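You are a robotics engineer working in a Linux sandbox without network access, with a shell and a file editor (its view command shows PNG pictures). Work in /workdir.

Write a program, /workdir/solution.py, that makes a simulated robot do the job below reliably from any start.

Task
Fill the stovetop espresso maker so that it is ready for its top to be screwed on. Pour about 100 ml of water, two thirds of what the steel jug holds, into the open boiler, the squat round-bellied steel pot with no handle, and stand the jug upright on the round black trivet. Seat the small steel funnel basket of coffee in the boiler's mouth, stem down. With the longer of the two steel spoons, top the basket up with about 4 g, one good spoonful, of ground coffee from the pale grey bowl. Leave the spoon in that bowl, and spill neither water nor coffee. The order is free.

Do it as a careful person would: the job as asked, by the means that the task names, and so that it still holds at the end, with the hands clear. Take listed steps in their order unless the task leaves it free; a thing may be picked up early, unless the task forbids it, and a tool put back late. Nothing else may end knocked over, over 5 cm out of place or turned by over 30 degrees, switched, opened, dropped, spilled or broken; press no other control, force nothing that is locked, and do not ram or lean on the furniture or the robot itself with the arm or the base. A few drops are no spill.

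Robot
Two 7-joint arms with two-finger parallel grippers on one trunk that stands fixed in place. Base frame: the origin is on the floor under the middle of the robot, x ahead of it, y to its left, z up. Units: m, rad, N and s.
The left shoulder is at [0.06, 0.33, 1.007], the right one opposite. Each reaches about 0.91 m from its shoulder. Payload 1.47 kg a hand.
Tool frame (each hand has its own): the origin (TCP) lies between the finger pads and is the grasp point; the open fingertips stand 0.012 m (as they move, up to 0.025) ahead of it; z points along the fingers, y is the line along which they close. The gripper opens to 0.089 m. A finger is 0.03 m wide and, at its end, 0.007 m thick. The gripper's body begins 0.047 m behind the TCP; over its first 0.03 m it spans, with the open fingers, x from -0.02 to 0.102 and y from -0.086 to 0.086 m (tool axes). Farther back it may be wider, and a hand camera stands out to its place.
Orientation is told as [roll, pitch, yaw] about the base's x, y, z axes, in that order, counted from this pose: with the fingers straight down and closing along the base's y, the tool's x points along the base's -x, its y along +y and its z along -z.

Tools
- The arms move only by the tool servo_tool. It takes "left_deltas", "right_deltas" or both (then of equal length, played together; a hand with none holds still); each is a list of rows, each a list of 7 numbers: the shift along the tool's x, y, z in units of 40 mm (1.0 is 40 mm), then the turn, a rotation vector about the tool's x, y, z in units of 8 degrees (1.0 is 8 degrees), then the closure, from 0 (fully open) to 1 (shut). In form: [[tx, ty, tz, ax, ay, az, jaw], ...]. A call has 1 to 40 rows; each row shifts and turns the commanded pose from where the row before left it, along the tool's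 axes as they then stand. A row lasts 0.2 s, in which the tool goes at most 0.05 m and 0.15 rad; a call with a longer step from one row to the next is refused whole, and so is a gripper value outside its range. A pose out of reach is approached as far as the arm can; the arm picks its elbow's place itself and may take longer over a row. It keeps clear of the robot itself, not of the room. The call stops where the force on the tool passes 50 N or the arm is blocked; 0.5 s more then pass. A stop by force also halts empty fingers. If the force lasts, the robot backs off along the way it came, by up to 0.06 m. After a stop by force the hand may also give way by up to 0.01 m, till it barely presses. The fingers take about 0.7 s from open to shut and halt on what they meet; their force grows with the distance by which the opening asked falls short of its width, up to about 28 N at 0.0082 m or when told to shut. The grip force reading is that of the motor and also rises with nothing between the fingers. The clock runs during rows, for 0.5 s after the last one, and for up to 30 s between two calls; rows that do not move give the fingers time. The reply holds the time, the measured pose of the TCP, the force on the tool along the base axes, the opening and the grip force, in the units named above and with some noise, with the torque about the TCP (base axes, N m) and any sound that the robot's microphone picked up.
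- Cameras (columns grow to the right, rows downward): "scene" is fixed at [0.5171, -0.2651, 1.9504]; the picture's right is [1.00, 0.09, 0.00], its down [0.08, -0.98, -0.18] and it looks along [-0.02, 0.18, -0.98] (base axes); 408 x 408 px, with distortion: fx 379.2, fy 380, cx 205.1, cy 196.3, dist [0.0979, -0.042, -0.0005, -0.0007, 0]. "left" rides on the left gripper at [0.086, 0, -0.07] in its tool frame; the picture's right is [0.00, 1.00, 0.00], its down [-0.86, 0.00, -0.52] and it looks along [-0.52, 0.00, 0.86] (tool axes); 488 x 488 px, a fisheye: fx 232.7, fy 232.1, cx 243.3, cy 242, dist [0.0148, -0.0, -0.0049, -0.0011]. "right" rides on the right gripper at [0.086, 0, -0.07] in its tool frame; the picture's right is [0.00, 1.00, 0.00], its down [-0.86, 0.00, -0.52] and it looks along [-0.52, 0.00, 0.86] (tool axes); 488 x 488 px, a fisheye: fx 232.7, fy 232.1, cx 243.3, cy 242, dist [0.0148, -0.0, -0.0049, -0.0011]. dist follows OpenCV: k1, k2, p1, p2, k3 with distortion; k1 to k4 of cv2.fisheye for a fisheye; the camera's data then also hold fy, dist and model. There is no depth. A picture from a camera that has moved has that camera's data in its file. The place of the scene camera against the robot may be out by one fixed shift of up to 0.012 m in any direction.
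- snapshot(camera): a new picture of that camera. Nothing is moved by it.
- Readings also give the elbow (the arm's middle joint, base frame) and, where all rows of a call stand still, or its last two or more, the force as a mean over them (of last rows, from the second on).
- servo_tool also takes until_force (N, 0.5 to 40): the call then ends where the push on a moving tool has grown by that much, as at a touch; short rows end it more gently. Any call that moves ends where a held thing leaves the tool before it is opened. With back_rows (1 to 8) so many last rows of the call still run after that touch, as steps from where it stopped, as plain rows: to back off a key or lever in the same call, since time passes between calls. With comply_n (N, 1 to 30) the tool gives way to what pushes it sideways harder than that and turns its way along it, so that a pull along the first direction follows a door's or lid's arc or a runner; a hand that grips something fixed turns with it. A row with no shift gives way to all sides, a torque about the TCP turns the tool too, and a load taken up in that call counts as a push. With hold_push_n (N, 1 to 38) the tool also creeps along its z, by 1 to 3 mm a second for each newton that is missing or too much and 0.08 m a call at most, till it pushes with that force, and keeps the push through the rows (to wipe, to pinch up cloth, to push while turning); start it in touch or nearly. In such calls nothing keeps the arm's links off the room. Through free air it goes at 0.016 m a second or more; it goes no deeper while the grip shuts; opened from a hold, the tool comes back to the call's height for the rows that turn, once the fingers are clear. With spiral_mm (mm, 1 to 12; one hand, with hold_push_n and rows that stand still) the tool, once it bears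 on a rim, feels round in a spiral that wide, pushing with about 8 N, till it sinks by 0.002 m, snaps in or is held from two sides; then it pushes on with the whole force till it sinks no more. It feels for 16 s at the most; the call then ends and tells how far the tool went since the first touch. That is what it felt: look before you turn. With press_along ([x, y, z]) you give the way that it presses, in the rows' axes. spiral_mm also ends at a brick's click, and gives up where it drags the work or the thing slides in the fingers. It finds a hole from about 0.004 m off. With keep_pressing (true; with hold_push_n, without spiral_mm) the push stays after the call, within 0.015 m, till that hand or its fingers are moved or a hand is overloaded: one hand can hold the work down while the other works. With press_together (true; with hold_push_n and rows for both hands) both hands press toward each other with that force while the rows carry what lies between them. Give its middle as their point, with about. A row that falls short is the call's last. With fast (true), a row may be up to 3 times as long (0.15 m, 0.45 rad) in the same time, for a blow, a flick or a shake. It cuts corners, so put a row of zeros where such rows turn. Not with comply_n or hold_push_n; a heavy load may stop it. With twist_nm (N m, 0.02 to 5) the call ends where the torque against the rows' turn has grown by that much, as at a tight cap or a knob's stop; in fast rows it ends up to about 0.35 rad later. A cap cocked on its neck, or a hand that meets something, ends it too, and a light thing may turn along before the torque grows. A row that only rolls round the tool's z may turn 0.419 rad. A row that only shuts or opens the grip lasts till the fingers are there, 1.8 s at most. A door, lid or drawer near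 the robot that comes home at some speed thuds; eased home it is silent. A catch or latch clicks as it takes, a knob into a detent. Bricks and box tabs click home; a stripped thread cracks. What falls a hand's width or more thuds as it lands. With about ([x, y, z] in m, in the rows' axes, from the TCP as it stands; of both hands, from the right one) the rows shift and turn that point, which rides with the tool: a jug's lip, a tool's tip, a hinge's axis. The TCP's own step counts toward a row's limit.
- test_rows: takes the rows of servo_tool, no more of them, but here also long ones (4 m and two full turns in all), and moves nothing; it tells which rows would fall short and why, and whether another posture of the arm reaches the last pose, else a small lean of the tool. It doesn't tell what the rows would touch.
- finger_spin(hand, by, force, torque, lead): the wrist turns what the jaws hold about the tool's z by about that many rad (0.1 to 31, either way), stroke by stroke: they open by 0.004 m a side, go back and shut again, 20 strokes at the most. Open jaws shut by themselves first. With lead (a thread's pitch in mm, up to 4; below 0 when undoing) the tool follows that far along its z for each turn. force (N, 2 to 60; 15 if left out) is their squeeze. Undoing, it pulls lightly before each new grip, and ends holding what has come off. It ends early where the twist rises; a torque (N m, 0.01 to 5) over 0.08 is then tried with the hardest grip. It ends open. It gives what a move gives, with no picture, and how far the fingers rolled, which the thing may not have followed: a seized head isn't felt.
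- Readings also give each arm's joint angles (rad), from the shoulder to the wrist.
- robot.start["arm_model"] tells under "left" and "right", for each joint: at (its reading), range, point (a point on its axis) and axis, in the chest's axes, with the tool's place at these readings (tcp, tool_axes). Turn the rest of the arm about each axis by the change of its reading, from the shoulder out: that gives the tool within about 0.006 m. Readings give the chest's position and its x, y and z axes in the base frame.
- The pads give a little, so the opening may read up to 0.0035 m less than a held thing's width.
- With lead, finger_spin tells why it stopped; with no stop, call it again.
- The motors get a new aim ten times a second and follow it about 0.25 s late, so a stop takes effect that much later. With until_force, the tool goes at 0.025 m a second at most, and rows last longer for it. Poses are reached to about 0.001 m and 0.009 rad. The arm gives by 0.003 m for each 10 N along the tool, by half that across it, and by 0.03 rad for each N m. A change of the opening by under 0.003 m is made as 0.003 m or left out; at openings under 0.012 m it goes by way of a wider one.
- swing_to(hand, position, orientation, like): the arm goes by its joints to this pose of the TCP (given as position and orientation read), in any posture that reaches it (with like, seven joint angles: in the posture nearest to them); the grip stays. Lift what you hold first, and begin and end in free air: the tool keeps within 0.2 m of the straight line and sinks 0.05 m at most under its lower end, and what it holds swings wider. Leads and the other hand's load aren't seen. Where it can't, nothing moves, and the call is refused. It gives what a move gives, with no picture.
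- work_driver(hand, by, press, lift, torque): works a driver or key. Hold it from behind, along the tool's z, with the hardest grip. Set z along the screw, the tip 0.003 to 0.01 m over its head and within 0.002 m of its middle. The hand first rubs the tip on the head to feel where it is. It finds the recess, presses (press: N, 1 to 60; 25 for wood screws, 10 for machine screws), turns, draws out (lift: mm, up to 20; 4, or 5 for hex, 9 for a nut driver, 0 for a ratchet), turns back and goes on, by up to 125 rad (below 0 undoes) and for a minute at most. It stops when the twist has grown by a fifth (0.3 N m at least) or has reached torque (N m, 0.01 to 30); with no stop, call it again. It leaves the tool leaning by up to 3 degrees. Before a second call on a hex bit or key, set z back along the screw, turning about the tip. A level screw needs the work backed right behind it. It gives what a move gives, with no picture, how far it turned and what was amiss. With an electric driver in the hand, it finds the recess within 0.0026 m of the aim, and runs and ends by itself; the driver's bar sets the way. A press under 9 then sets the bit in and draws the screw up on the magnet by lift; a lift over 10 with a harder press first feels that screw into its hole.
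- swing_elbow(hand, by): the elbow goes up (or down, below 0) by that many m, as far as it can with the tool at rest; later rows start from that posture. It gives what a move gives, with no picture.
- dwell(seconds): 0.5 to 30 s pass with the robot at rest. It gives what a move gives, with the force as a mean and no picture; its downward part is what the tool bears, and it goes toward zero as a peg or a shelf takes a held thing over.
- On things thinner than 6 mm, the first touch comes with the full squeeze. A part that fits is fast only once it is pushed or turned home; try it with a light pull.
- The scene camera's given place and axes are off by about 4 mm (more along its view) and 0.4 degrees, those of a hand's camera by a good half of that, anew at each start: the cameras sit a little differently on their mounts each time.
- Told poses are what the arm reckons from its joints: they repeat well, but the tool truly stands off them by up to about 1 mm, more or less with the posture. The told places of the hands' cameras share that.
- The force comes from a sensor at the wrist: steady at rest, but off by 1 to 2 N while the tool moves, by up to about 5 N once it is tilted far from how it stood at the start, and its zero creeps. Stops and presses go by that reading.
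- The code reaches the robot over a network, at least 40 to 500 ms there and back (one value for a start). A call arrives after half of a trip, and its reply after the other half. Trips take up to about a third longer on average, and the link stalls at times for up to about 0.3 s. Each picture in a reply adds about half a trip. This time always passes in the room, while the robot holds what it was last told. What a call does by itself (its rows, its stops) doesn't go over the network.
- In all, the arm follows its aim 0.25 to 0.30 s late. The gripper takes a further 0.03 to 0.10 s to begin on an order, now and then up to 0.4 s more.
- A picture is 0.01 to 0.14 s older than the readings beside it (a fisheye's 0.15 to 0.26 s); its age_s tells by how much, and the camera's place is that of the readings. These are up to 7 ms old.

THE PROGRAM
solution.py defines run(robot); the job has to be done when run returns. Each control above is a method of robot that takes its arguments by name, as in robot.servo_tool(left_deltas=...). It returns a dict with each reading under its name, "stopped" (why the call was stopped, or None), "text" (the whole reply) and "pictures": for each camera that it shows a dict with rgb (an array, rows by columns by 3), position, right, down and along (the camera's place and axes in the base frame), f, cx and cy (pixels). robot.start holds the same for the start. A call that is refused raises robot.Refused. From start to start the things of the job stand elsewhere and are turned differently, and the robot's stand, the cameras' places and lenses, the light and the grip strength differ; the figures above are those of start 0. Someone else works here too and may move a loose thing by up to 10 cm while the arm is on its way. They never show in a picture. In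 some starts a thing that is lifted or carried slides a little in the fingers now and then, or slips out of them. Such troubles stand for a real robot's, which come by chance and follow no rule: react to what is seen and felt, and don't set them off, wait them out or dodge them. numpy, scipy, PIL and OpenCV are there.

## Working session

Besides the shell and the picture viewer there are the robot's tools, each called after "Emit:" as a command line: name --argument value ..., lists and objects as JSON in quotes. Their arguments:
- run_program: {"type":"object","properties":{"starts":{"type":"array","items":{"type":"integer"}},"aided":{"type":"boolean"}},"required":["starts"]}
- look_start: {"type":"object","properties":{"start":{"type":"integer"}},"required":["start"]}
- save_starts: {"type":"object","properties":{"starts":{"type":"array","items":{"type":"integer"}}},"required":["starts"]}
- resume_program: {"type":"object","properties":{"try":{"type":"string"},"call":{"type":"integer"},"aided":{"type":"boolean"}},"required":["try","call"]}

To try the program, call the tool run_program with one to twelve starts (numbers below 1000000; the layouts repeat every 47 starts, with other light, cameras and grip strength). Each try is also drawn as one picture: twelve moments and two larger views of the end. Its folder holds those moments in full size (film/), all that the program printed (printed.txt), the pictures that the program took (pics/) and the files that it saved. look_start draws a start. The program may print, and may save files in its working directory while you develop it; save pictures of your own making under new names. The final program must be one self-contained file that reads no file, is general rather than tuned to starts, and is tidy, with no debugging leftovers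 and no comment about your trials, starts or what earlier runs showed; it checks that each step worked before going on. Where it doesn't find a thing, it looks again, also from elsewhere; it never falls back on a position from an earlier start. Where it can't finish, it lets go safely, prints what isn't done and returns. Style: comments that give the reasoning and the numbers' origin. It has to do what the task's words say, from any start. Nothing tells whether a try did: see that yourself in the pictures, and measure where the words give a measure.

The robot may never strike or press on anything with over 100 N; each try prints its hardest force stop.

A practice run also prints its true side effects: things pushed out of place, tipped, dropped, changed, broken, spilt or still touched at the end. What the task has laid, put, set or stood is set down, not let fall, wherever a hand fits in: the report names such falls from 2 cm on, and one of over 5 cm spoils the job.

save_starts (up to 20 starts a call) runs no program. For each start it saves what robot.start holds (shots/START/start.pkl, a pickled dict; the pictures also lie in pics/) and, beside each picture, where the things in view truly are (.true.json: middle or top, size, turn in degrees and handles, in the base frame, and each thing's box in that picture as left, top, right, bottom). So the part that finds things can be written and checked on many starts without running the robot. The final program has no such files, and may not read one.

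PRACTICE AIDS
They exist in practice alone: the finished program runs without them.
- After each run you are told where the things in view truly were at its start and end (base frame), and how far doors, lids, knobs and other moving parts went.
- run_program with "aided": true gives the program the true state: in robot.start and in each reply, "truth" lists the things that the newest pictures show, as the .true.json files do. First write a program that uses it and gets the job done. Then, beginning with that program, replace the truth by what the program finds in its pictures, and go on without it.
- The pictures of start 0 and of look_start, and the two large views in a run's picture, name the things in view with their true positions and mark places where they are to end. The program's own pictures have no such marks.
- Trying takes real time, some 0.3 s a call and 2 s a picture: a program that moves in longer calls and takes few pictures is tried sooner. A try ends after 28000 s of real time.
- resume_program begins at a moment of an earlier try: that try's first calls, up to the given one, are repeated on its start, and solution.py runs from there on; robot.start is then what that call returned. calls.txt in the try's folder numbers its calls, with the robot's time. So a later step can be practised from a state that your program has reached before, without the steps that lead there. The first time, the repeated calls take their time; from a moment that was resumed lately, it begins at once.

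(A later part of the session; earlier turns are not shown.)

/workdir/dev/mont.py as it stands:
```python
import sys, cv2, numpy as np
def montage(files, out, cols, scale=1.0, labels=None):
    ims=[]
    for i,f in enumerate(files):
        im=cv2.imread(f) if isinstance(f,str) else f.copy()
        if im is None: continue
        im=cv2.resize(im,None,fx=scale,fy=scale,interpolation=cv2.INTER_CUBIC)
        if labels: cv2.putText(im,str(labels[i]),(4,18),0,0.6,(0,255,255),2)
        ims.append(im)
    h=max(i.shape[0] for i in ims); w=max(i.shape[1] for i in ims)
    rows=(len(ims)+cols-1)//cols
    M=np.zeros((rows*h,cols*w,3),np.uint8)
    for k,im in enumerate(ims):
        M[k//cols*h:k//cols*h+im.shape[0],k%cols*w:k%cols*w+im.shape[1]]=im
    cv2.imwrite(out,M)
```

View /workdir/tmp/m1.png

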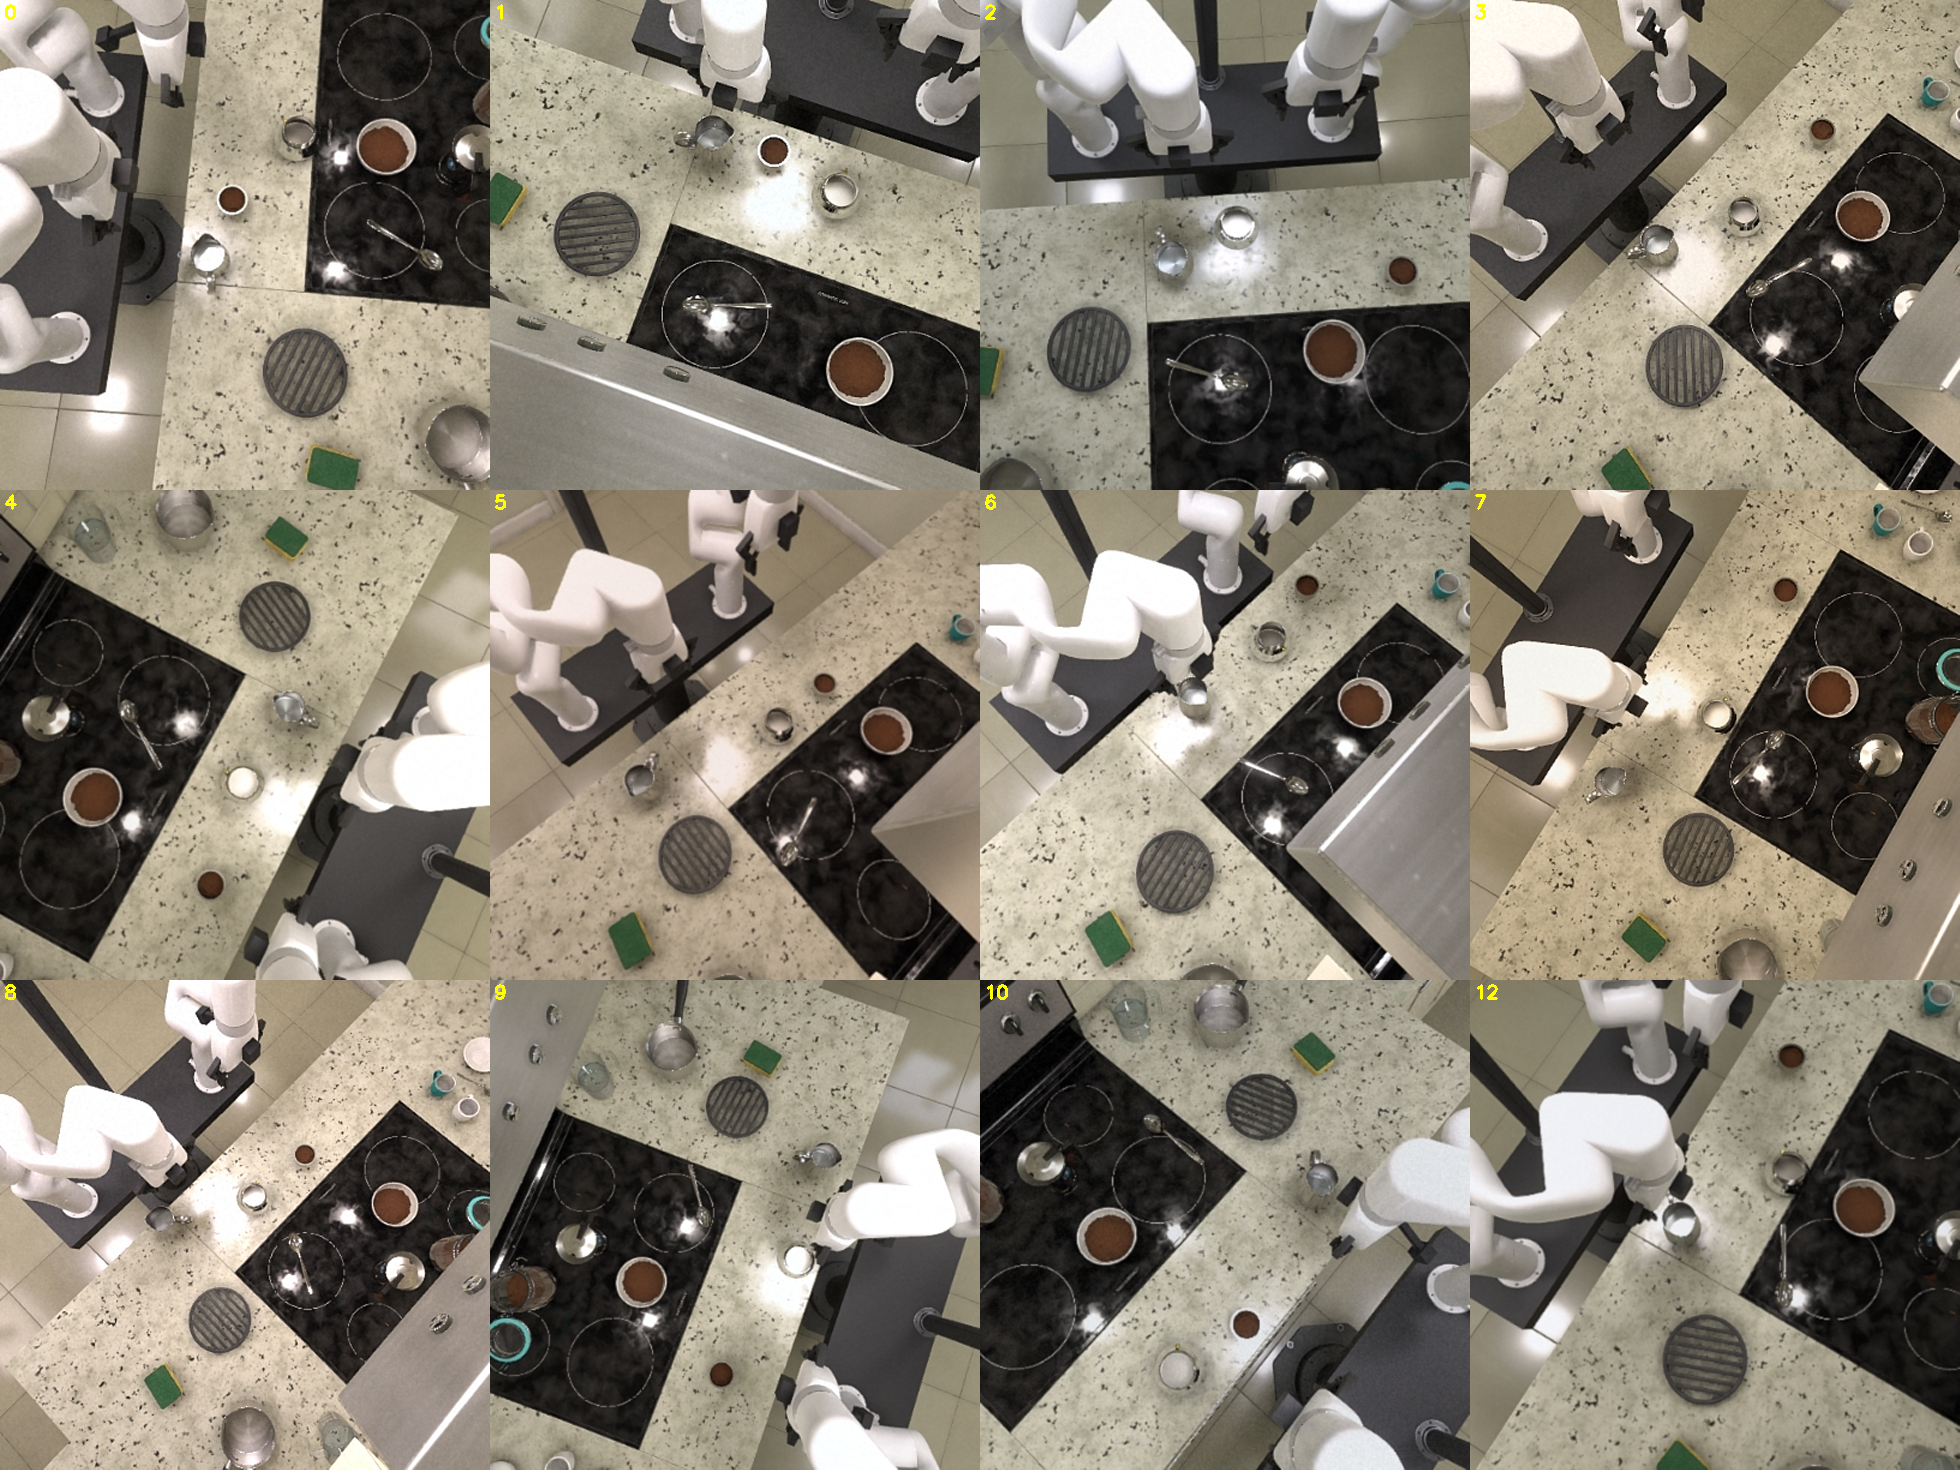

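```bash
cd /workdir; cat > dev/tab.py <<'E'
import json,glob,pickle,numpy as np
from collections import defaultdict
T=defaultdict(dict)
for s in range(47):
    for c in ['scene','left','right']:
        try: d=json.load(open(f'shots/{s}/pics/000_{c}.true.json'))
        except: continue
        for t in d['things']:
            T[t['name']].setdefault(s,t)
for n in T:
    print('==',n,len(T[n]))
    if n in('moka pot',): 
        continue
    for s,t in T[n].items():
        if 'dial' in n and s>5: continue
        print(s,t.get('centre',t.get('top')),t.get('size'),t.get('yaw'),t.get('tilt'),t.get('foot_top_z'),t.get('handles',''))
E
python3 dev/tab.py
```

```text
== steel milk jug 39
0 [0.426, -0.146, 0.965] [0.125, 0.086, 0.11] -81.0 0 [0.91, 1.02] [[0.436, -0.206, 0.98]]
1 [0.407, -0.163, 0.965] [0.125, 0.086, 0.11] -68.0 0 [0.91, 1.02] [[0.429, -0.219, 0.98]]
2 [0.443, -0.116, 0.965] [0.125, 0.086, 0.11] -159.0 0 [0.91, 1.02] [[0.386, -0.138, 0.98]]
3 [0.418, -0.132, 0.965] [0.125, 0.086, 0.11] -117.0 0 [0.91, 1.02] [[0.391, -0.187, 0.98]]
4 [0.437, -0.137, 0.965] [0.125, 0.086, 0.11] 178.0 0 [0.91, 1.02] [[0.376, -0.135, 0.98]]
5 [0.448, -0.283, 0.965] [0.125, 0.086, 0.11] 119.0 0 [0.91, 1.02] [[0.418, -0.23, 0.98]]
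6 [0.335, -0.065, 0.965] [0.125, 0.086, 0.11] 179.0 0 [0.91, 1.02] [[0.274, -0.063, 0.98]]
7 [0.395, -0.306, 0.965] [0.125, 0.086, 0.11] -111.0 0 [0.91, 1.02] [[0.373, -0.363, 0.98]]
8 [0.405, -0.15, 0.965] [0.125, 0.086, 0.11] 48.0 0 [0.91, 1.02] [[0.446, -0.105, 0.98]]
9 [0.423, -0.295, 0.965] [0.125, 0.086, 0.11] 11.0 0 [0.91, 1.02] [[0.482, -0.283, 0.98]]
10 [0.494, -0.254, 0.965] [0.125, 0.086, 0.11] -45.0 0 [0.91, 1.02] [[0.537, -0.297, 0.98]]
12 [0.389, -0.053, 0.965] [0.125, 0.086, 0.11] 142.0 0 [0.91, 1.02] [[0.34, -0.016, 0.98]]
13 [0.359, -0.131, 0.965] [0.125, 0.086, 0.11] 136.0 0 [0.91, 1.02] [[0.315, -0.089, 0.98]]
14 [0.375, 0.072, 0.965] [0.125, 0.086, 0.11] -26.0 0 [0.91, 1.02] [[0.43, 0.045, 0.98]]
15 [0.526, -0.101, 0.965] [0.125, 0.086, 0.11] -106.0 0 [0.91, 1.02] [[0.509, -0.159, 0.98]]
16 [0.345, -0.155, 0.965] [0.125, 0.086, 0.11] -12.0 0 [0.91, 1.02] [[0.404, -0.168, 0.98]]
17 [0.365, -0.215, 0.965] [0.125, 0.086, 0.11] 177.0 0 [0.91, 1.02] [[0.304, -0.212, 0.98]]
18 [0.522, -0.164, 0.965] [0.125, 0.086, 0.11] -90.0 0 [0.91, 1.02] [[0.522, -0.225, 0.98]]
19 [0.432, -0.143, 0.965] [0.125, 0.086, 0.11] -173.0 0 [0.91, 1.02] [[0.372, -0.15, 0.98]]
20 [0.403, -0.264, 0.965] [0.125, 0.086, 0.11] 34.0 0 [0.91, 1.02] [[0.453, -0.229, 0.98]]
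21 [0.51, -0.231, 0.965] [0.125, 0.086, 0.11] 18.0 0 [0.91, 1.02] [[0.568, -0.212, 0.98]]
22 [0.488, -0.315, 0.965] [0.125, 0.086, 0.11] -36.0 0 [0.91, 1.02] [[0.537, -0.35, 0.98]]
23 [0.482, -0.074, 0.965] [0.125, 0.086, 0.11] -111.0 0 [0.91, 1.02] [[0.461, -0.131, 0.98]]
24 [0.439, -0.045, 0.965] [0.125, 0.086, 0.11] 76.0 0 [0.91, 1.02] [[0.454, 0.014, 0.98]]
25 [0.363, -0.133, 0.965] [0.125, 0.086, 0.11] -111.0 0 [0.91, 1.02] [[0.341, -0.19, 0.98]]
26 [0.488, -0.315, 0.965] [0.125, 0.086, 0.11] 122.0 0 [0.91, 1.02] [[0.456, -0.263, 0.98]]
27 [0.403, 0.045, 0.965] [0.125, 0.086, 0.11] 173.0 0 [0.91, 1.02] [[0.343, 0.053, 0.98]]
28 [0.491, -0.351, 0.965] [0.125, 0.086, 0.11] 70.0 0 [0.91, 1.02] [[0.512, -0.294, 0.98]]
29 [0.386, -0.112, 0.965] [0.125, 0.086, 0.11] 99.0 0 [0.91, 1.02] [[0.377, -0.052, 0.98]]
30 [0.358, -0.184, 0.965] [0.125, 0.086, 0.11] 127.0 0 [0.91, 1.02] [[0.321, -0.135, 0.98]]
31 [0.416, -0.354, 0.965] [0.125, 0.086, 0.11] 156.0 0 [0.91, 1.02] [[0.361, -0.329, 0.98]]
32 [0.319, -0.136, 0.965] [0.125, 0.086, 0.11] -4.0 0 [0.91, 1.02] [[0.38, -0.14, 0.98]]
33 [0.503, -0.278, 0.965] [0.125, 0.086, 0.11] 152.0 0 [0.91, 1.02] [[0.449, -0.249, 0.98]]
34 [0.366, -0.211, 0.965] [0.125, 0.086, 0.11] -167.0 0 [0.91, 1.02] [[0.306, -0.225, 0.98]]
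35 [0.506, -0.186, 0.965] [0.125, 0.086, 0.11] 34.0 0 [0.91, 1.02] [[0.556, -0.152, 0.98]]
36 [0.34, -0.052, 0.965] [0.125, 0.086, 0.11] -39.0 0 [0.91, 1.02] [[0.388, -0.09, 0.98]]
37 [0.497, -0.087, 0.965] [0.125, 0.086, 0.11] -11.0 0 [0.91, 1.02] [[0.557, -0.099, 0.98]]
38 [0.376, -0.188, 0.965] [0.125, 0.086, 0.11] -12.0 0 [0.91, 1.02] [[0.435, -0.201, 0.98]]
39 [0.458, -0.223, 0.965] [0.125, 0.086, 0.11] -126.0 0 [0.91, 1.02] [[0.423, -0.272, 0.98]]
== espresso maker boiler 39
0 [0.597, 0.173, 0.945] [0.104, 0.102, 0.068] -92.0 1 [0.91, 0.98] 
1 [0.415, 0.137, 0.944] [0.104, 0.102, 0.068] -46.0 0 [0.91, 0.978] 
2 [0.386, 0.037, 0.944] [0.104, 0.102, 0.068] 170.0 0 [0.91, 0.978] 
3 [0.528, 0.084, 0.944] [0.104, 0.102, 0.068] -103.0 0 [0.91, 0.978] 
4 [0.469, 0.062, 0.944] [0.104, 0.102, 0.068] 130.0 0 [0.91, 0.978] 
5 [0.56, 0.072, 0.944] [0.104, 0.102, 0.068] -131.0 0 [0.91, 0.978] 
6 [0.376, 0.193, 0.944] [0.104, 0.102, 0.068] 136.0 0 [0.91, 0.978] 
7 [0.533, -0.02, 0.944] [0.104, 0.102, 0.068] -135.0 0 [0.91, 0.978] 
8 [0.525, 0.072, 0.944] [0.104, 0.102, 0.068] -108.0 0 [0.91, 0.978] 
9 [0.372, -0.025, 0.944] [0.104, 0.102, 0.068] -88.0 0 [0.91, 0.978] 
10 [0.455, 0.265, 0.944] [0.104, 0.102, 0.068] 87.0 0 [0.91, 0.978] 
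12 [0.548, 0.167, 0.945] [0.104, 0.102, 0.068] -90.0 1 [0.91, 0.98] 
13 [0.396, 0.11, 0.944] [0.104, 0.102, 0.068] 15.0 0 [0.91, 0.978] 
14 [0.461, 0.305, 0.944] [0.104, 0.102, 0.068] 10.0 0 [0.91, 0.978] 
15 [0.359, 0.064, 0.944] [0.104, 0.102, 0.068] -112.0 0 [0.91, 0.978] 
16 [0.336, 0.097, 0.944] [0.104, 0.102, 0.068] -179.0 0 [0.91, 0.978] 
17 [0.411, 0.11, 0.944] [0.104, 0.102, 0.068] -83.0 0 [0.91, 0.978] 
18 [0.55, 0.06, 0.944] [0.104, 0.102, 0.068] -67.0 0 [0.91, 0.978] 
19 [0.529, 0.012, 0.944] [0.104, 0.102, 0.068] -2.0 0 [0.91, 0.978] 
20 [0.419, 0.213, 0.944] [0.104, 0.102, 0.068] 67.0 0 [0.91, 0.978] 
21 [0.553, -0.071, 0.944] [0.104, 0.102, 0.068] 28.0 0 [0.91, 0.978] 
22 [0.582, 0.011, 0.944] [0.104, 0.102, 0.068] -110.0 0 [0.91, 0.978] 
23 [0.348, 0.179, 0.944] [0.104, 0.102, 0.068] 23.0 0 [0.91, 0.978] 
24 [0.5, 0.093, 0.944] [0.104, 0.102, 0.068] 1.0 0 [0.91, 0.978] 
25 [0.527, -0.054, 0.944] [0.104, 0.102, 0.068] -53.0 0 [0.91, 0.978] 
26 [0.372, 0.063, 0.944] [0.104, 0.102, 0.068] 16.0 0 [0.91, 0.978] 
27 [0.548, 0.118, 0.945] [0.104, 0.102, 0.068] -90.0 1 [0.91, 0.98] 
28 [0.381, 0.001, 0.944] [0.104, 0.102, 0.068] -156.0 0 [0.91, 0.978] 
29 [0.431, 0.098, 0.944] [0.104, 0.102, 0.068] -73.0 0 [0.91, 0.978] 
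30 [0.437, 0.13, 0.944] [0.104, 0.102, 0.068] 89.0 0 [0.91, 0.978] 
31 [0.433, 0.011, 0.944] [0.104, 0.102, 0.068] 159.0 0 [0.91, 0.978] 
32 [0.416, 0.023, 0.944] [0.104, 0.102, 0.068] 125.0 0 [0.91, 0.978] 
33 [0.445, 0.134, 0.944] [0.104, 0.102, 0.068] 16.0 0 [0.91, 0.978] 
34 [0.458, 0.077, 0.944] [0.104, 0.102, 0.068] -121.0 0 [0.91, 0.978] 
35 [0.499, 0.265, 0.944] [0.104, 0.102, 0.068] -110.0 0 [0.91, 0.978] 
36 [0.498, 0.067, 0.945] [0.104, 0.102, 0.068] -90.0 1 [0.91, 0.98] 
37 [0.44, 0.374, 0.944] [0.104, 0.102, 0.068] -90.0 0 [0.91, 0.978] 
38 [0.37, -0.035, 0.944] [0.104, 0.102, 0.068] 125.0 0 [0.91, 0.978] 
39 [0.532, 0.112, 0.944] [0.104, 0.102, 0.068] 92.0 0 [0.91, 0.978] 
== trivet 39
0 [0.647, -0.35, 0.928] [0.122, 0.122] -114.0 None None 
1 [0.662, -0.316, 0.928] [0.122, 0.122] 116.0 None None 
2 [0.634, -0.306, 0.928] [0.122, 0.122] 169.0 None None 
3 [0.655, -0.284, 0.928] [0.122, 0.122] 134.0 None None 
4 [0.593, -0.341, 0.928] [0.122, 0.122] -26.0 None None 
5 [0.667, -0.31, 0.928] [0.122, 0.122] -1.0 None None 
6 [0.614, -0.385, 0.928] [0.122, 0.122] -77.0 None None 
7 [0.667, -0.335, 0.928] [0.122, 0.122] -83.0 None None 
8 [0.701, -0.253, 0.928] [0.122, 0.122] 179.0 None None 
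9 [0.678, -0.374, 0.928] [0.122, 0.122] 83.0 None None 
10 [0.719, -0.332, 0.928] [0.122, 0.122] -163.0 None None 
12 [0.592, -0.283, 0.928] [0.122, 0.122] -160.0 None None 
13 [0.607, -0.369, 0.928] [0.122, 0.122] -64.0 None None 
14 [0.608, -0.321, 0.928] [0.122, 0.122] 78.0 None None 
15 [0.611, -0.307, 0.928] [0.122, 0.122] 5.0 None None 
16 [0.562, -0.252, 0.928] [0.122, 0.122] -122.0 None None 
17 [0.579, -0.307, 0.928] [0.122, 0.122] 110.0 None None 
18 [0.697, -0.382, 0.928] [0.122, 0.122] -90.0 None None 
19 [0.635, -0.377, 0.928] [0.122, 0.122] 9.0 None None 
20 [0.623, -0.33, 0.928] [0.122, 0.122] -179.0 None None 
21 [0.709, -0.382, 0.928] [0.122, 0.122] 101.0 None None 
22 [0.708, -0.42, 0.928] [0.122, 0.122] -179.0 None None 
23 [0.612, -0.336, 0.928] [0.122, 0.122] 141.0 None None 
24 [0.66, -0.326, 0.928] [0.122, 0.122] 167.0 None None 
25 [0.643, -0.327, 0.928] [0.122, 0.122] -49.0 None None 
26 [0.674, -0.362, 0.928] [0.122, 0.122] -97.0 None None 
27 [0.603, -0.336, 0.928] [0.122, 0.122] 52.0 None None 
28 [0.698, -0.38, 0.928] [0.122, 0.122] -5.0 None None 
29 [0.626, -0.346, 0.928] [0.122, 0.122] 52.0 None None 
30 [0.615, -0.292, 0.928] [0.122, 0.122] -53.0 None None 
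31 [0.644, -0.332, 0.928] [0.122, 0.122] 10.0 None None 
32 [0.568, -0.378, 0.928] [0.122, 0.122] 9.0 None None 
33 [0.722, -0.24, 0.928] [0.122, 0.122] -83.0 None None 
34 [0.584, -0.345, 0.928] [0.122, 0.122] -86.0 None None 
35 [0.698, -0.33, 0.928] [0.122, 0.122] 87.0 None None 
36 [0.566, -0.382, 0.928] [0.122, 0.122] -175.0 None None 
37 [0.632, -0.275, 0.928] [0.122, 0.122] 10.0 None None 
38 [0.559, -0.399, 0.928] [0.122, 0.122] 153.0 None None 
39 [0.639, -0.24, 0.928] [0.122, 0.122] -3.0 None None 
== coffee funnel basket 39
0 [0.461, 0.003, 0.941] [0.068, 0.068, 0.063] -103.0 0 [0.91, 0.973] 
1 [0.381, -0.019, 0.941] [0.068, 0.068, 0.063] -84.0 0 [0.91, 0.973] 
2 [0.517, 0.387, 0.941] [0.068, 0.068, 0.063] -57.0 0 [0.91, 0.973] 
3 [0.543, 0.387, 0.941] [0.068, 0.068, 0.063] -19.0 0 [0.91, 0.973] 
4 [0.427, 0.293, 0.941] [0.068, 0.068, 0.063] 85.0 0 [0.91, 0.973] 
5 [0.565, 0.241, 0.941] [0.068, 0.068, 0.063] -151.0 0 [0.91, 0.973] 
6 [0.345, 0.362, 0.941] [0.068, 0.068, 0.063] 173.0 0 [0.91, 0.973] 
7 [0.523, 0.337, 0.941] [0.068, 0.068, 0.063] -179.0 0 [0.91, 0.973] 
8 [0.55, 0.267, 0.941] [0.068, 0.068, 0.063] -7.0 0 [0.91, 0.973] 
9 [0.459, 0.318, 0.941] [0.068, 0.068, 0.063] 134.0 0 [0.91, 0.973] 
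10 [0.405, 0.104, 0.941] [0.068, 0.068, 0.063] -26.0 0 [0.91, 0.973] 
12 [0.423, 0.407, 0.941] [0.068, 0.068, 0.063] 104.0 0 [0.91, 0.973] 
13 [0.408, 0.353, 0.941] [0.068, 0.068, 0.063] -62.0 0 [0.91, 0.973] 
14 [0.541, 0.186, 0.941] [0.068, 0.068, 0.063] -1.0 0 [0.91, 0.973] 
15 [0.522, 0.226, 0.941] [0.068, 0.068, 0.063] 143.0 0 [0.91, 0.973] 
16 [0.395, 0.309, 0.941] [0.068, 0.068, 0.063] -65.0 0 [0.91, 0.973] 
17 [0.453, 0.43, 0.941] [0.068, 0.068, 0.063] -104.0 0 [0.91, 0.973] 
18 [0.45, 0.42, 0.941] [0.068, 0.068, 0.063] -163.0 0 [0.91, 0.973] 
19 [0.468, 0.191, 0.941] [0.068, 0.068, 0.063] 58.0 0 [0.91, 0.973] 
20 [0.376, -0.015, 0.941] [0.068, 0.068, 0.063] -77.0 0 [0.91, 0.973] 
21 [0.402, 0.103, 0.941] [0.068, 0.068, 0.063] -141.0 0 [0.91, 0.973] 
22 [0.438, 0.037, 0.941] [0.068, 0.068, 0.063] 138.0 0 [0.91, 0.973] 
23 [0.38, 0.315, 0.941] [0.068, 0.068, 0.063] 19.0 0 [0.91, 0.973] 
24 [0.488, 0.401, 0.941] [0.068, 0.068, 0.063] 64.0 0 [0.91, 0.973] 
25 [0.393, 0.419, 0.941] [0.068, 0.068, 0.063] -145.0 0 [0.91, 0.973] 
26 [0.444, 0.204, 0.941] [0.068, 0.068, 0.063] -23.0 0 [0.91, 0.973] 
27 [0.493, 0.395, 0.941] [0.068, 0.068, 0.063] 131.0 0 [0.91, 0.973] 
28 [0.509, 0.361, 0.941] [0.068, 0.068, 0.063] -95.0 0 [0.91, 0.973] 
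29 [0.496, 0.372, 0.941] [0.068, 0.068, 0.063] 44.0 0 [0.91, 0.973] 
30 [0.346, 0.423, 0.941] [0.068, 0.068, 0.063] 124.0 0 [0.91, 0.973] 
31 [0.306, -0.007, 0.941] [0.068, 0.068, 0.063] 125.0 0 [0.91, 0.973] 
32 [0.381, 0.367, 0.941] [0.068, 0.068, 0.063] 35.0 0 [0.91, 0.973] 
33 [0.479, 0.359, 0.941] [0.068, 0.068, 0.063] -18.0 0 [0.91, 0.973] 
34 [0.426, 0.349, 0.941] [0.068, 0.068, 0.063] -66.0 0 [0.91, 0.973] 
35 [0.39, 0.057, 0.941] [0.068, 0.068, 0.063] -158.0 0 [0.91, 0.973] 
36 [0.356, 0.186, 0.941] [0.068, 0.068, 0.063] -158.0 0 [0.91, 0.973] 
37 [0.409, 0.081, 0.941] [0.068, 0.068, 0.063] -54.0 0 [0.91, 0.973] 
38 [0.359, 0.303, 0.941] [0.068, 0.068, 0.063] 148.0 0 [0.91, 0.973] 
39 [0.415, 0.431, 0.941] [0.068, 0.068, 0.063] -47.0 0 [0.91, 0.973] 
== moka pot 39
== spoon 39
0 [0.853, -0.054, 0.921] [0.189, 0.039, 0.018] -31.0 0 [0.912, 0.93] [[0.83, -0.041, 0.92]]
1 [0.714, -0.006, 0.921] [0.189, 0.039, 0.018] -72.0 0 [0.912, 0.93] [[0.706, 0.019, 0.92]]
2 [0.706, -0.053, 0.921] [0.189, 0.039, 0.018] 70.0 0 [0.912, 0.93] [[0.697, -0.078, 0.92]]
3 [0.697, 0.024, 0.921] [0.189, 0.039, 0.018] -111.0 0 [0.912, 0.93] [[0.706, 0.049, 0.92]]
4 [0.742, 0.076, 0.921] [0.189, 0.039, 0.018] -33.0 0 [0.912, 0.93] [[0.72, 0.09, 0.92]]
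5 [0.8, -0.078, 0.921] [0.189, 0.039, 0.018] -72.0 0 [0.912, 0.93] [[0.792, -0.053, 0.92]]
6 [0.624, -0.06, 0.921] [0.189, 0.039, 0.018] 19.0 0 [0.912, 0.93] [[0.599, -0.069, 0.921]]
7 [0.681, -0.058, 0.921] [0.189, 0.039, 0.018] 77.0 0 [0.912, 0.93] [[0.675, -0.084, 0.92]]
8 [0.763, 0.03, 0.921] [0.189, 0.039, 0.018] 151.0 0 [0.912, 0.93] [[0.786, 0.017, 0.92]]
9 [0.691, -0.094, 0.921] [0.189, 0.039, 0.018] 126.0 0 [0.912, 0.93] [[0.707, -0.115, 0.92]]
10 [0.827, -0.122, 0.921] [0.189, 0.039, 0.018] 1.0 0 [0.912, 0.93] [[0.801, -0.123, 0.92]]
12 [0.644, -0.022, 0.921] [0.189, 0.039, 0.018] -62.0 0 [0.912, 0.93] [[0.631, 0.001, 0.92]]
13 [0.655, -0.13, 0.921] [0.189, 0.039, 0.018] 104.0 0 [0.912, 0.93] [[0.661, -0.156, 0.92]]
14 [0.77, -0.013, 0.921] [0.189, 0.039, 0.018] 4.0 0 [0.912, 0.93] [[0.744, -0.015, 0.92]]
15 [0.735, -0.047, 0.921] [0.189, 0.039, 0.018] -95.0 0 [0.912, 0.93] [[0.737, -0.021, 0.92]]
16 [0.609, 0.014, 0.921] [0.189, 0.039, 0.018] -8.0 0 [0.912, 0.93] [[0.583, 0.017, 0.921]]
17 [0.729, -0.021, 0.921] [0.189, 0.039, 0.018] -78.0 0 [0.912, 0.93] [[0.724, 0.005, 0.92]]
18 [0.837, -0.07, 0.921] [0.189, 0.039, 0.018] 143.0 0 [0.912, 0.93] [[0.858, -0.086, 0.92]]
19 [0.739, -0.149, 0.921] [0.189, 0.039, 0.018] -152.0 0 [0.912, 0.93] [[0.762, -0.137, 0.92]]
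20 [0.716, -0.101, 0.921] [0.189, 0.039, 0.018] 44.0 0 [0.912, 0.93] [[0.697, -0.119, 0.92]]
21 [0.767, -0.123, 0.921] [0.189, 0.039, 0.018] -83.0 0 [0.912, 0.93] [[0.764, -0.097, 0.92]]
22 [0.716, -0.136, 0.921] [0.189, 0.039, 0.018] -9.0 0 [0.912, 0.93] [[0.69, -0.132, 0.921]]
23 [0.644, 0.02, 0.921] [0.189, 0.039, 0.018] 85.0 0 [0.912, 0.93] [[0.642, -0.006, 0.92]]
24 [0.748, -0.092, 0.921] [0.189, 0.039, 0.018] 17.0 0 [0.912, 0.93] [[0.723, -0.1, 0.92]]
25 [0.829, -0.097, 0.921] [0.189, 0.039, 0.018] 160.0 0 [0.912, 0.93] [[0.854, -0.106, 0.92]]
26 [0.636, -0.115, 0.921] [0.189, 0.039, 0.018] -74.0 0 [0.912, 0.93] [[0.628, -0.09, 0.92]]
27 [0.801, -0.09, 0.921] [0.189, 0.039, 0.018] 125.0 0 [0.912, 0.93] [[0.816, -0.111, 0.92]]
28 [0.786, -0.135, 0.921] [0.189, 0.039, 0.018] 21.0 0 [0.912, 0.93] [[0.761, -0.145, 0.92]]
29 [0.845, -0.079, 0.921] [0.189, 0.039, 0.018] 133.0 0 [0.912, 0.93] [[0.863, -0.098, 0.92]]
30 [0.786, 0.023, 0.921] [0.189, 0.039, 0.018] -66.0 0 [0.912, 0.93] [[0.775, 0.047, 0.92]]
31 [0.711, -0.119, 0.921] [0.189, 0.039, 0.018] 154.0 0 [0.912, 0.93] [[0.735, -0.131, 0.92]]
32 [0.645, -0.019, 0.921] [0.189, 0.039, 0.018] 172.0 0 [0.912, 0.93] [[0.671, -0.023, 0.92]]
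33 [0.729, 0.135, 0.921] [0.189, 0.039, 0.018] -168.0 0 [0.912, 0.93] [[0.755, 0.141, 0.92]]
34 [0.762, -0.049, 0.921] [0.189, 0.039, 0.018] 169.0 0 [0.912, 0.93] [[0.788, -0.054, 0.92]]
35 [0.694, -0.025, 0.921] [0.189, 0.039, 0.018] 101.0 0 [0.912, 0.93] [[0.699, -0.051, 0.92]]
36 [0.764, -0.127, 0.921] [0.189, 0.039, 0.018] 28.0 0 [0.912, 0.93] [[0.741, -0.14, 0.92]]
37 [0.804, -0.046, 0.921] [0.189, 0.039, 0.018] -62.0 0 [0.912, 0.93] [[0.791, -0.023, 0.92]]
38 [0.61, 0.011, 0.921] [0.189, 0.039, 0.018] -75.0 0 [0.912, 0.93] [[0.603, 0.036, 0.92]]
39 [0.785, -0.059, 0.921] [0.189, 0.039, 0.018] 175.0 0 [0.912, 0.93] [[0.811, -0.061, 0.92]]
== cereal bowl 39
0 [0.792, 0.152, 0.942] [0.13, 0.128, 0.06] 68.0 0 [0.912, 0.972] 
1 [0.746, 0.282, 0.942] [0.13, 0.128, 0.06] -175.0 0 [0.912, 0.972] 
2 [0.676, 0.221, 0.942] [0.13, 0.128, 0.06] -110.0 0 [0.912, 0.972] 
3 [0.758, 0.262, 0.942] [0.13, 0.128, 0.06] -30.0 0 [0.912, 0.972] 
4 [0.755, 0.249, 0.942] [0.13, 0.128, 0.06] 15.0 0 [0.912, 0.972] 
5 [0.767, 0.263, 0.942] [0.13, 0.128, 0.06] 7.0 0 [0.912, 0.972] 
6 [0.664, 0.22, 0.942] [0.13, 0.128, 0.06] -153.0 0 [0.912, 0.972] 
7 [0.752, 0.175, 0.942] [0.13, 0.128, 0.06] -147.0 0 [0.912, 0.972] 
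8 [0.838, 0.333, 0.942] [0.13, 0.128, 0.06] 167.0 0 [0.912, 0.972] 
9 [0.738, 0.177, 0.942] [0.13, 0.128, 0.06] -129.0 0 [0.912, 0.972] 
10 [0.763, 0.159, 0.942] [0.13, 0.128, 0.06] 104.0 0 [0.912, 0.972] 
12 [0.731, 0.166, 0.942] [0.13, 0.128, 0.06] 75.0 0 [0.912, 0.972] 
13 [0.616, 0.194, 0.942] [0.13, 0.128, 0.06] -100.0 0 [0.912, 0.972] 
14 [0.681, 0.282, 0.942] [0.13, 0.128, 0.06] -138.0 0 [0.912, 0.972] 
15 [0.696, 0.228, 0.942] [0.13, 0.128, 0.06] -10.0 0 [0.912, 0.972] 
16 [0.646, 0.235, 0.942] [0.13, 0.128, 0.06] 112.0 0 [0.912, 0.972] 
17 [0.609, 0.186, 0.942] [0.13, 0.128, 0.06] 102.0 0 [0.912, 0.972] 
18 [0.741, 0.239, 0.942] [0.13, 0.128, 0.06] -64.0 0 [0.912, 0.972] 
19 [0.721, 0.224, 0.942] [0.13, 0.128, 0.06] -149.0 0 [0.912, 0.972] 
20 [0.734, 0.149, 0.942] [0.13, 0.128, 0.06] -59.0 0 [0.912, 0.972] 
21 [0.804, 0.067, 0.942] [0.13, 0.128, 0.06] -73.0 0 [0.912, 0.972] 
22 [0.74, 0.226, 0.942] [0.13, 0.128, 0.06] -17.0 0 [0.912, 0.972] 
23 [0.653, 0.253, 0.942] [0.13, 0.128, 0.06] 53.0 0 [0.912, 0.972] 
24 [0.829, 0.137, 0.942] [0.13, 0.128, 0.06] 90.0 0 [0.912, 0.972] 
25 [0.692, 0.154, 0.942] [0.13, 0.128, 0.06] 119.0 0 [0.912, 0.972] 
26 [0.706, 0.109, 0.942] [0.13, 0.128, 0.06] 126.0 0 [0.912, 0.972] 
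27 [0.688, 0.273, 0.942] [0.13, 0.128, 0.06] -128.0 0 [0.912, 0.972] 
28 [0.667, 0.223, 0.942] [0.13, 0.128, 0.06] 125.0 0 [0.912, 0.972] 
29 [0.758, 0.167, 0.942] [0.13, 0.128, 0.06] 120.0 0 [0.912, 0.972] 
30 [0.693, 0.298, 0.942] [0.13, 0.128, 0.06] -141.0 0 [0.912, 0.972] 
31 [0.612, 0.144, 0.942] [0.13, 0.128, 0.06] -152.0 0 [0.912, 0.972] 
32 [0.691, 0.201, 0.942] [0.13, 0.128, 0.06] -15.0 0 [0.912, 0.972] 
33 [0.715, 0.304, 0.942] [0.13, 0.128, 0.06] 14.0 0 [0.912, 0.972] 
34 [0.669, 0.156, 0.942] [0.13, 0.128, 0.06] 2.0 0 [0.912, 0.972] 
35 [0.763, 0.166, 0.942] [0.13, 0.128, 0.06] 4.0 0 [0.912, 0.972] 
36 [0.775, 0.227, 0.942] [0.13, 0.128, 0.06] 80.0 0 [0.912, 0.972] 
37 [0.721, 0.178, 0.942] [0.13, 0.128, 0.06] -24.0 0 [0.912, 0.972] 
38 [0.614, 0.23, 0.942] [0.13, 0.128, 0.06] 29.0 0 [0.912, 0.972] 
39 [0.743, 0.244, 0.942] [0.13, 0.128, 0.06] -95.0 0 [0.912, 0.972] 
== oven temperature dial 5
0 [0.375, 0.03, 0.802] None None None None [[0.372, 0.03, 0.802]]
== oven mode dial 1
== sponge 1
38 [0.61, -0.58, 0.926] None None None None 
```

```bash
cd /workdir; python3 -c "
import sys; sys.path.insert(0,'dev')
from mont import *
s=[13,14,15,16,17,18,19,20,21,22,23,24]
montage([f'shots/{i}/pics/000_scene.png' for i in s],'tmp/m1.png',4,1.0,s)
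montage([f'shots/0/pics/000_{c}.png' for c in ['left','right']],'tmp/m2.png',2,2.0)
import pickle,numpy as np
for s in range(40):
    try: d=pickle.load(open(f'shots/{s}/start.pkl','rb'))
    except: continue
    p=d['pictures']['scene']; l=d['pictures']['left']
    print(s,p['position'],p['along'],p['f'],p['rgb'].shape[:2],l['rgb'].shape[:2],l['f'],l['model'],d['left_position'],d['right_position'],d['chest position'],d['left_orientation'])
"
```

```text
0 [ 0.5171 -0.2651  1.9504] [-0.0156  0.1827 -0.983 ] 379.2 (408, 408) (488, 488) 232.7 fisheye [0.3642, 0.1424, 1.2274] [0.3067, -0.0926, 1.2981] [0.0, -0.0, 1.0071] [0.0, 0.002, -0.001]
1 [ 6.8520e-01 -4.0000e-04  2.0152e+00] [-0.1105 -0.0393 -0.9931] 428.5 (408, 408) (488, 488) 232.7 fisheye [0.2859, 0.1451, 1.3049] [0.3775, -0.1047, 1.189] [0.0001, 0.0001, 1.0072] [0.002, 0.003, 0.002]
2 [ 0.6348 -0.0126  2.0346] [-0.205   0.0134 -0.9787] 402.9 (408, 408) (488, 488) 232.7 fisheye [0.2779, 0.1582, 1.2964] [0.3159, -0.0566, 1.2292] [0.0002, 0.0, 1.0073] [0.0, 0.0, 0.0]
3 [ 0.7071 -0.2269  1.9845] [-0.184   0.2194 -0.9581] 359.6 (408, 408) (488, 488) 232.7 fisheye [0.2703, 0.172, 1.3051] [0.3112, -0.0736, 1.2711] [-0.0002, 0.0001, 1.0071] [0.0, 0.0, 0.002]
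4 [0.4843 0.0478 1.9593] [ 0.0529 -0.1005 -0.9935] 351.9 (408, 408) (488, 488) 232.7 fisheye [0.3074, 0.2424, 1.2308] [0.3179, -0.0415, 1.2671] [0.0, -0.0, 1.007] [0.0, 0.0, 0.0]
5 [ 0.7515 -0.2523  1.9154] [-0.2563  0.2258 -0.9398] 310.5 (408, 408) (488, 488) 232.7 fisheye [0.3317, 0.2079, 1.2694] [0.3749, -0.1127, 1.1888] [-0.0001, -0.0001, 1.0071] [0.0, 0.0, -0.002]
6 [ 0.6502 -0.2623  1.9969] [-0.1814  0.1852 -0.9658] 359.8 (408, 408) (488, 488) 232.7 fisheye [0.2998, 0.2522, 1.2315] [0.3827, -0.0835, 1.2167] [-0.0, 0.0, 1.0068] [0.0, 0.0, -0.002]
7 [ 0.5725 -0.1081  2.0311] [-0.0343  0.0572 -0.9978] 355.6 (408, 408) (488, 488) 232.7 fisheye [0.2746, 0.1656, 1.3092] [0.3769, -0.1064, 1.1888] [-0.0001, -0.0, 1.0069] [0.0, 0.0, 0.0]
8 [ 0.6685 -0.1085  1.9719] [-0.1222  0.1265 -0.9844] 288.1 (408, 408) (488, 488) 232.7 fisheye [0.3248, 0.2193, 1.2184] [0.386, -0.0642, 1.1891] [0.0001, 0.0, 1.0069] [-0.002, 0.0, 0.0]
9 [0.527  0.0382 2.0339] [ 0.0388 -0.1042 -0.9938] 330.7 (408, 408) (488, 488) 232.7 fisheye [0.336, 0.2009, 1.2503] [0.3795, -0.098, 1.216] [-0.0, 0.0002, 1.007] [0.0, 0.0, 0.0]
10 [0.4209 0.157  1.9824] [ 0.1706 -0.1995 -0.9649] 383.9 (408, 408) (488, 488) 232.7 fisheye [0.2702, 0.1718, 1.3015] [0.3696, -0.128, 1.2097] [0.0001, 0.0001, 1.007] [0.0, 0.0, -0.002]
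12 [ 0.5693 -0.2092  1.961 ] [-0.1095  0.188  -0.9761] 383.9 (408, 408) (488, 488) 232.7 fisheye [0.3415, 0.1923, 1.2621] [0.3861, -0.0617, 1.1886] [0.0, 0.0002, 1.0069] [0.0, 0.0, 0.0]
13 [ 0.4932 -0.0633  2.0543] [-0.1039  0.0133 -0.9945] 392.9 (408, 408) (488, 488) 232.7 fisheye [0.3445, 0.1859, 1.2146] [0.3135, -0.0687, 1.2424] [-0.0001, 0.0, 1.0071] [0.0, 0.0, 0.002]
14 [0.2956 0.0513 1.9588] [ 0.1349 -0.0862 -0.9871] 304.9 (408, 408) (488, 488) 232.7 fisheye [0.2987, 0.2529, 1.2537] [0.3195, -0.0246, 1.2101] [-0.0001, -0.0, 1.007] [-0.002, 0.0, 0.0]
15 [0.4644 0.1111 1.9562] [-0.0861 -0.1657 -0.9824] 320.7 (408, 408) (488, 488) 232.7 fisheye [0.3317, 0.208, 1.2372] [0.3854, -0.0658, 1.1894] [0.0002, 0.0001, 1.007] [0.0, 0.0, 0.0]
16 [ 0.3515 -0.0644  1.9868] [ 0.0402  0.0324 -0.9987] 335.6 (408, 408) (488, 488) 232.7 fisheye [0.2941, 0.2591, 1.2517] [0.3092, -0.0858, 1.286] [-0.0, 0.0001, 1.0069] [0.0, 0.0, 0.0]
17 [ 0.6558 -0.2435  1.9603] [-0.236   0.1507 -0.96  ] 379.6 (408, 408) (488, 488) 232.7 fisheye [0.3324, 0.2069, 1.2604] [0.384, -0.0781, 1.1888] [-0.0001, -0.0001, 1.0071] [-0.002, -0.002, -0.006]
18 [ 0.6315 -0.0986  2.0255] [-0.1151  0.0457 -0.9923] 364.3 (408, 408) (488, 488) 232.7 fisheye [0.3065, 0.2439, 1.2575] [0.3761, -0.1091, 1.1889] [0.0001, -0.0001, 1.0071] [-0.002, 0.0, 0.0]
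19 [ 0.6512 -0.0213  1.9823] [-0.1524 -0.0954 -0.9837] 351.7 (408, 408) (488, 488) 232.7 fisheye [0.2862, 0.1433, 1.2849] [0.3625, -0.1485, 1.2484] [0.0, 0.0001, 1.0069] [0.002, 0.0, 0.002]
20 [ 0.5961 -0.3808  1.8964] [-0.1718  0.3224 -0.9309] 337.0 (408, 408) (488, 488) 232.7 fisheye [0.3621, 0.1496, 1.223] [0.2907, -0.1351, 1.2878] [0.0001, 0.0001, 1.0069] [-0.002, 0.0, 0.0]
21 [ 0.5033 -0.2008  1.9273] [ 0.145   0.0954 -0.9848] 411.5 (408, 408) (488, 488) 232.7 fisheye [0.363, 0.1466, 1.2373] [0.3335, -0.2057, 1.2557] [0.0001, 0.0001, 1.0068] [-0.002, -0.001, -0.002]
22 [ 0.4931 -0.2554  2.0184] [ 0.0527  0.1901 -0.9803] 397.1 (408, 408) (488, 488) 232.7 fisheye [0.3567, 0.1605, 1.2119] [0.2954, -0.1255, 1.2868] [-0.0002, -0.0001, 1.0069] [0.004, 0.003, -0.004]
23 [0.6943 0.2048 1.9786] [-0.2377 -0.2432 -0.9404] 399.0 (408, 408) (488, 488) 232.7 fisheye [0.2994, 0.2524, 1.295] [0.3191, -0.0298, 1.2157] [-0.0, 0.0, 1.007] [-0.002, 0.0, 0.0]
24 [0.4238 0.0947 2.0078] [ 0.1142 -0.1299 -0.9849] 368.1 (408, 408) (488, 488) 232.7 fisheye [0.3166, 0.2303, 1.2301] [0.3724, -0.1217, 1.2456] [-0.0, 0.0001, 1.0071] [-0.002, -0.002, 0.0]
25 [0.6383 0.2196 2.0109] [-0.1319 -0.2525 -0.9586] 417.7 (408, 408) (488, 488) 232.7 fisheye [0.3311, 0.2089, 1.2645] [0.3715, -0.1262, 1.2377] [-0.0001, 0.0002, 1.0071] [-0.001, 0.0, -0.002]
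26 [ 0.6304 -0.1772  1.976 ] [-0.1815  0.101  -0.9782] 362.9 (408, 408) (488, 488) 232.7 fisheye [0.3622, 0.1485, 1.1891] [0.3538, -0.1681, 1.2156] [-0.0, -0.0001, 1.0069] [-0.002, 0.0, -0.001]
27 [0.5033 0.1244 2.0098] [-0.027  -0.1331 -0.9907] 334.0 (408, 408) (488, 488) 232.7 fisheye [0.3037, 0.247, 1.259] [0.3159, -0.0515, 1.2649] [0.0001, -0.0, 1.0069] [0.0, 0.0, 0.0]
28 [0.6315 0.1025 2.0292] [-0.1223 -0.2282 -0.9659] 346.2 (408, 408) (488, 488) 232.7 fisheye [0.3421, 0.1906, 1.2413] [0.3824, -0.0851, 1.1893] [-0.0001, 0.0001, 1.007] [0.0, 0.0, 0.002]
29 [ 0.5624 -0.0904  2.0388] [-0.0498  0.0667 -0.9965] 374.2 (408, 408) (488, 488) 232.7 fisheye [0.2647, 0.1803, 1.3051] [0.3156, -0.0529, 1.2615] [0.0, 0.0002, 1.007] [0.002, 0.0, 0.0]
30 [ 0.4033 -0.1425  2.0311] [ 0.0807  0.149  -0.9855] 378.4 (408, 408) (488, 488) 232.7 fisheye [0.2827, 0.2704, 1.3016] [0.3149, -0.0617, 1.2418] [-0.0001, 0.0, 1.0071] [0.0, 0.0, -0.002]
31 [ 0.6865 -0.3838  1.8831] [-0.2749  0.2625 -0.9249] 355.7 (408, 408) (488, 488) 232.7 fisheye [0.3016, 0.1082, 1.2904] [0.3365, -0.1996, 1.2782] [0.0001, 0.0001, 1.007] [0.002, 0.0, -0.002]
32 [0.5544 0.3193 1.9656] [-0.1368 -0.3598 -0.923 ] 379.1 (408, 408) (488, 488) 232.7 fisheye [0.3423, 0.1908, 1.2486] [0.3703, -0.127, 1.2335] [0.0001, 0.0, 1.0071] [-0.002, 0.0, 0.002]
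33 [0.6211 0.1781 1.9717] [-0.1066 -0.2086 -0.9722] 343.1 (408, 408) (488, 488) 232.7 fisheye [0.3051, 0.2458, 1.2247] [0.3164, -0.0494, 1.2625] [0.0001, 0.0, 1.0069] [0.0, 0.0, 0.002]
34 [0.5856 0.1205 2.0022] [-0.1409 -0.202  -0.9692] 440.1 (408, 408) (488, 488) 232.7 fisheye [0.2818, 0.1525, 1.3092] [0.3093, -0.084, 1.247] [-0.0001, 0.0, 1.007] [0.0, 0.0, 0.0]
35 [0.4558 0.1402 1.9615] [ 0.0784 -0.2129 -0.9739] 363.6 (408, 408) (488, 488) 232.7 fisheye [0.3488, 0.1771, 1.2194] [0.3676, -0.1348, 1.2456] [-0.0001, 0.0001, 1.007] [0.002, 0.002, -0.002]
36 [0.5862 0.2529 1.9458] [-0.13   -0.3046 -0.9435] 351.4 (408, 408) (488, 488) 232.7 fisheye [0.2931, 0.1297, 1.3109] [0.3116, -0.0741, 1.2875] [0.0001, 0.0001, 1.0068] [-0.002, -0.002, 0.0]
37 [ 0.6609 -0.1638  1.9822] [-0.2126  0.1831 -0.9598] 353.7 (408, 408) (488, 488) 232.7 fisheye [0.2629, 0.1817, 1.3174] [0.3762, -0.1093, 1.2275] [-0.0001, 0.0, 1.0069] [0.0, 0.0, -0.002]
38 [0.5705 0.1507 1.9895] [-0.1185 -0.2033 -0.9719] 436.3 (408, 408) (488, 488) 232.7 fisheye [0.3446, 0.186, 1.2356] [0.4337, -0.3306, 1.2303] [-0.0, -0.0, 1.007] [0.0, 0.0, 0.0]
39 [0.6313 0.1394 2.004 ] [-0.1282 -0.0849 -0.9881] 387.9 (408, 408) (488, 488) 232.7 fisheye [0.3065, 0.2434, 1.2588] [0.3854, -0.0683, 1.2176] [0.0001, 0.0001, 1.0072] [-0.002, 0.0, 0.0]
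```

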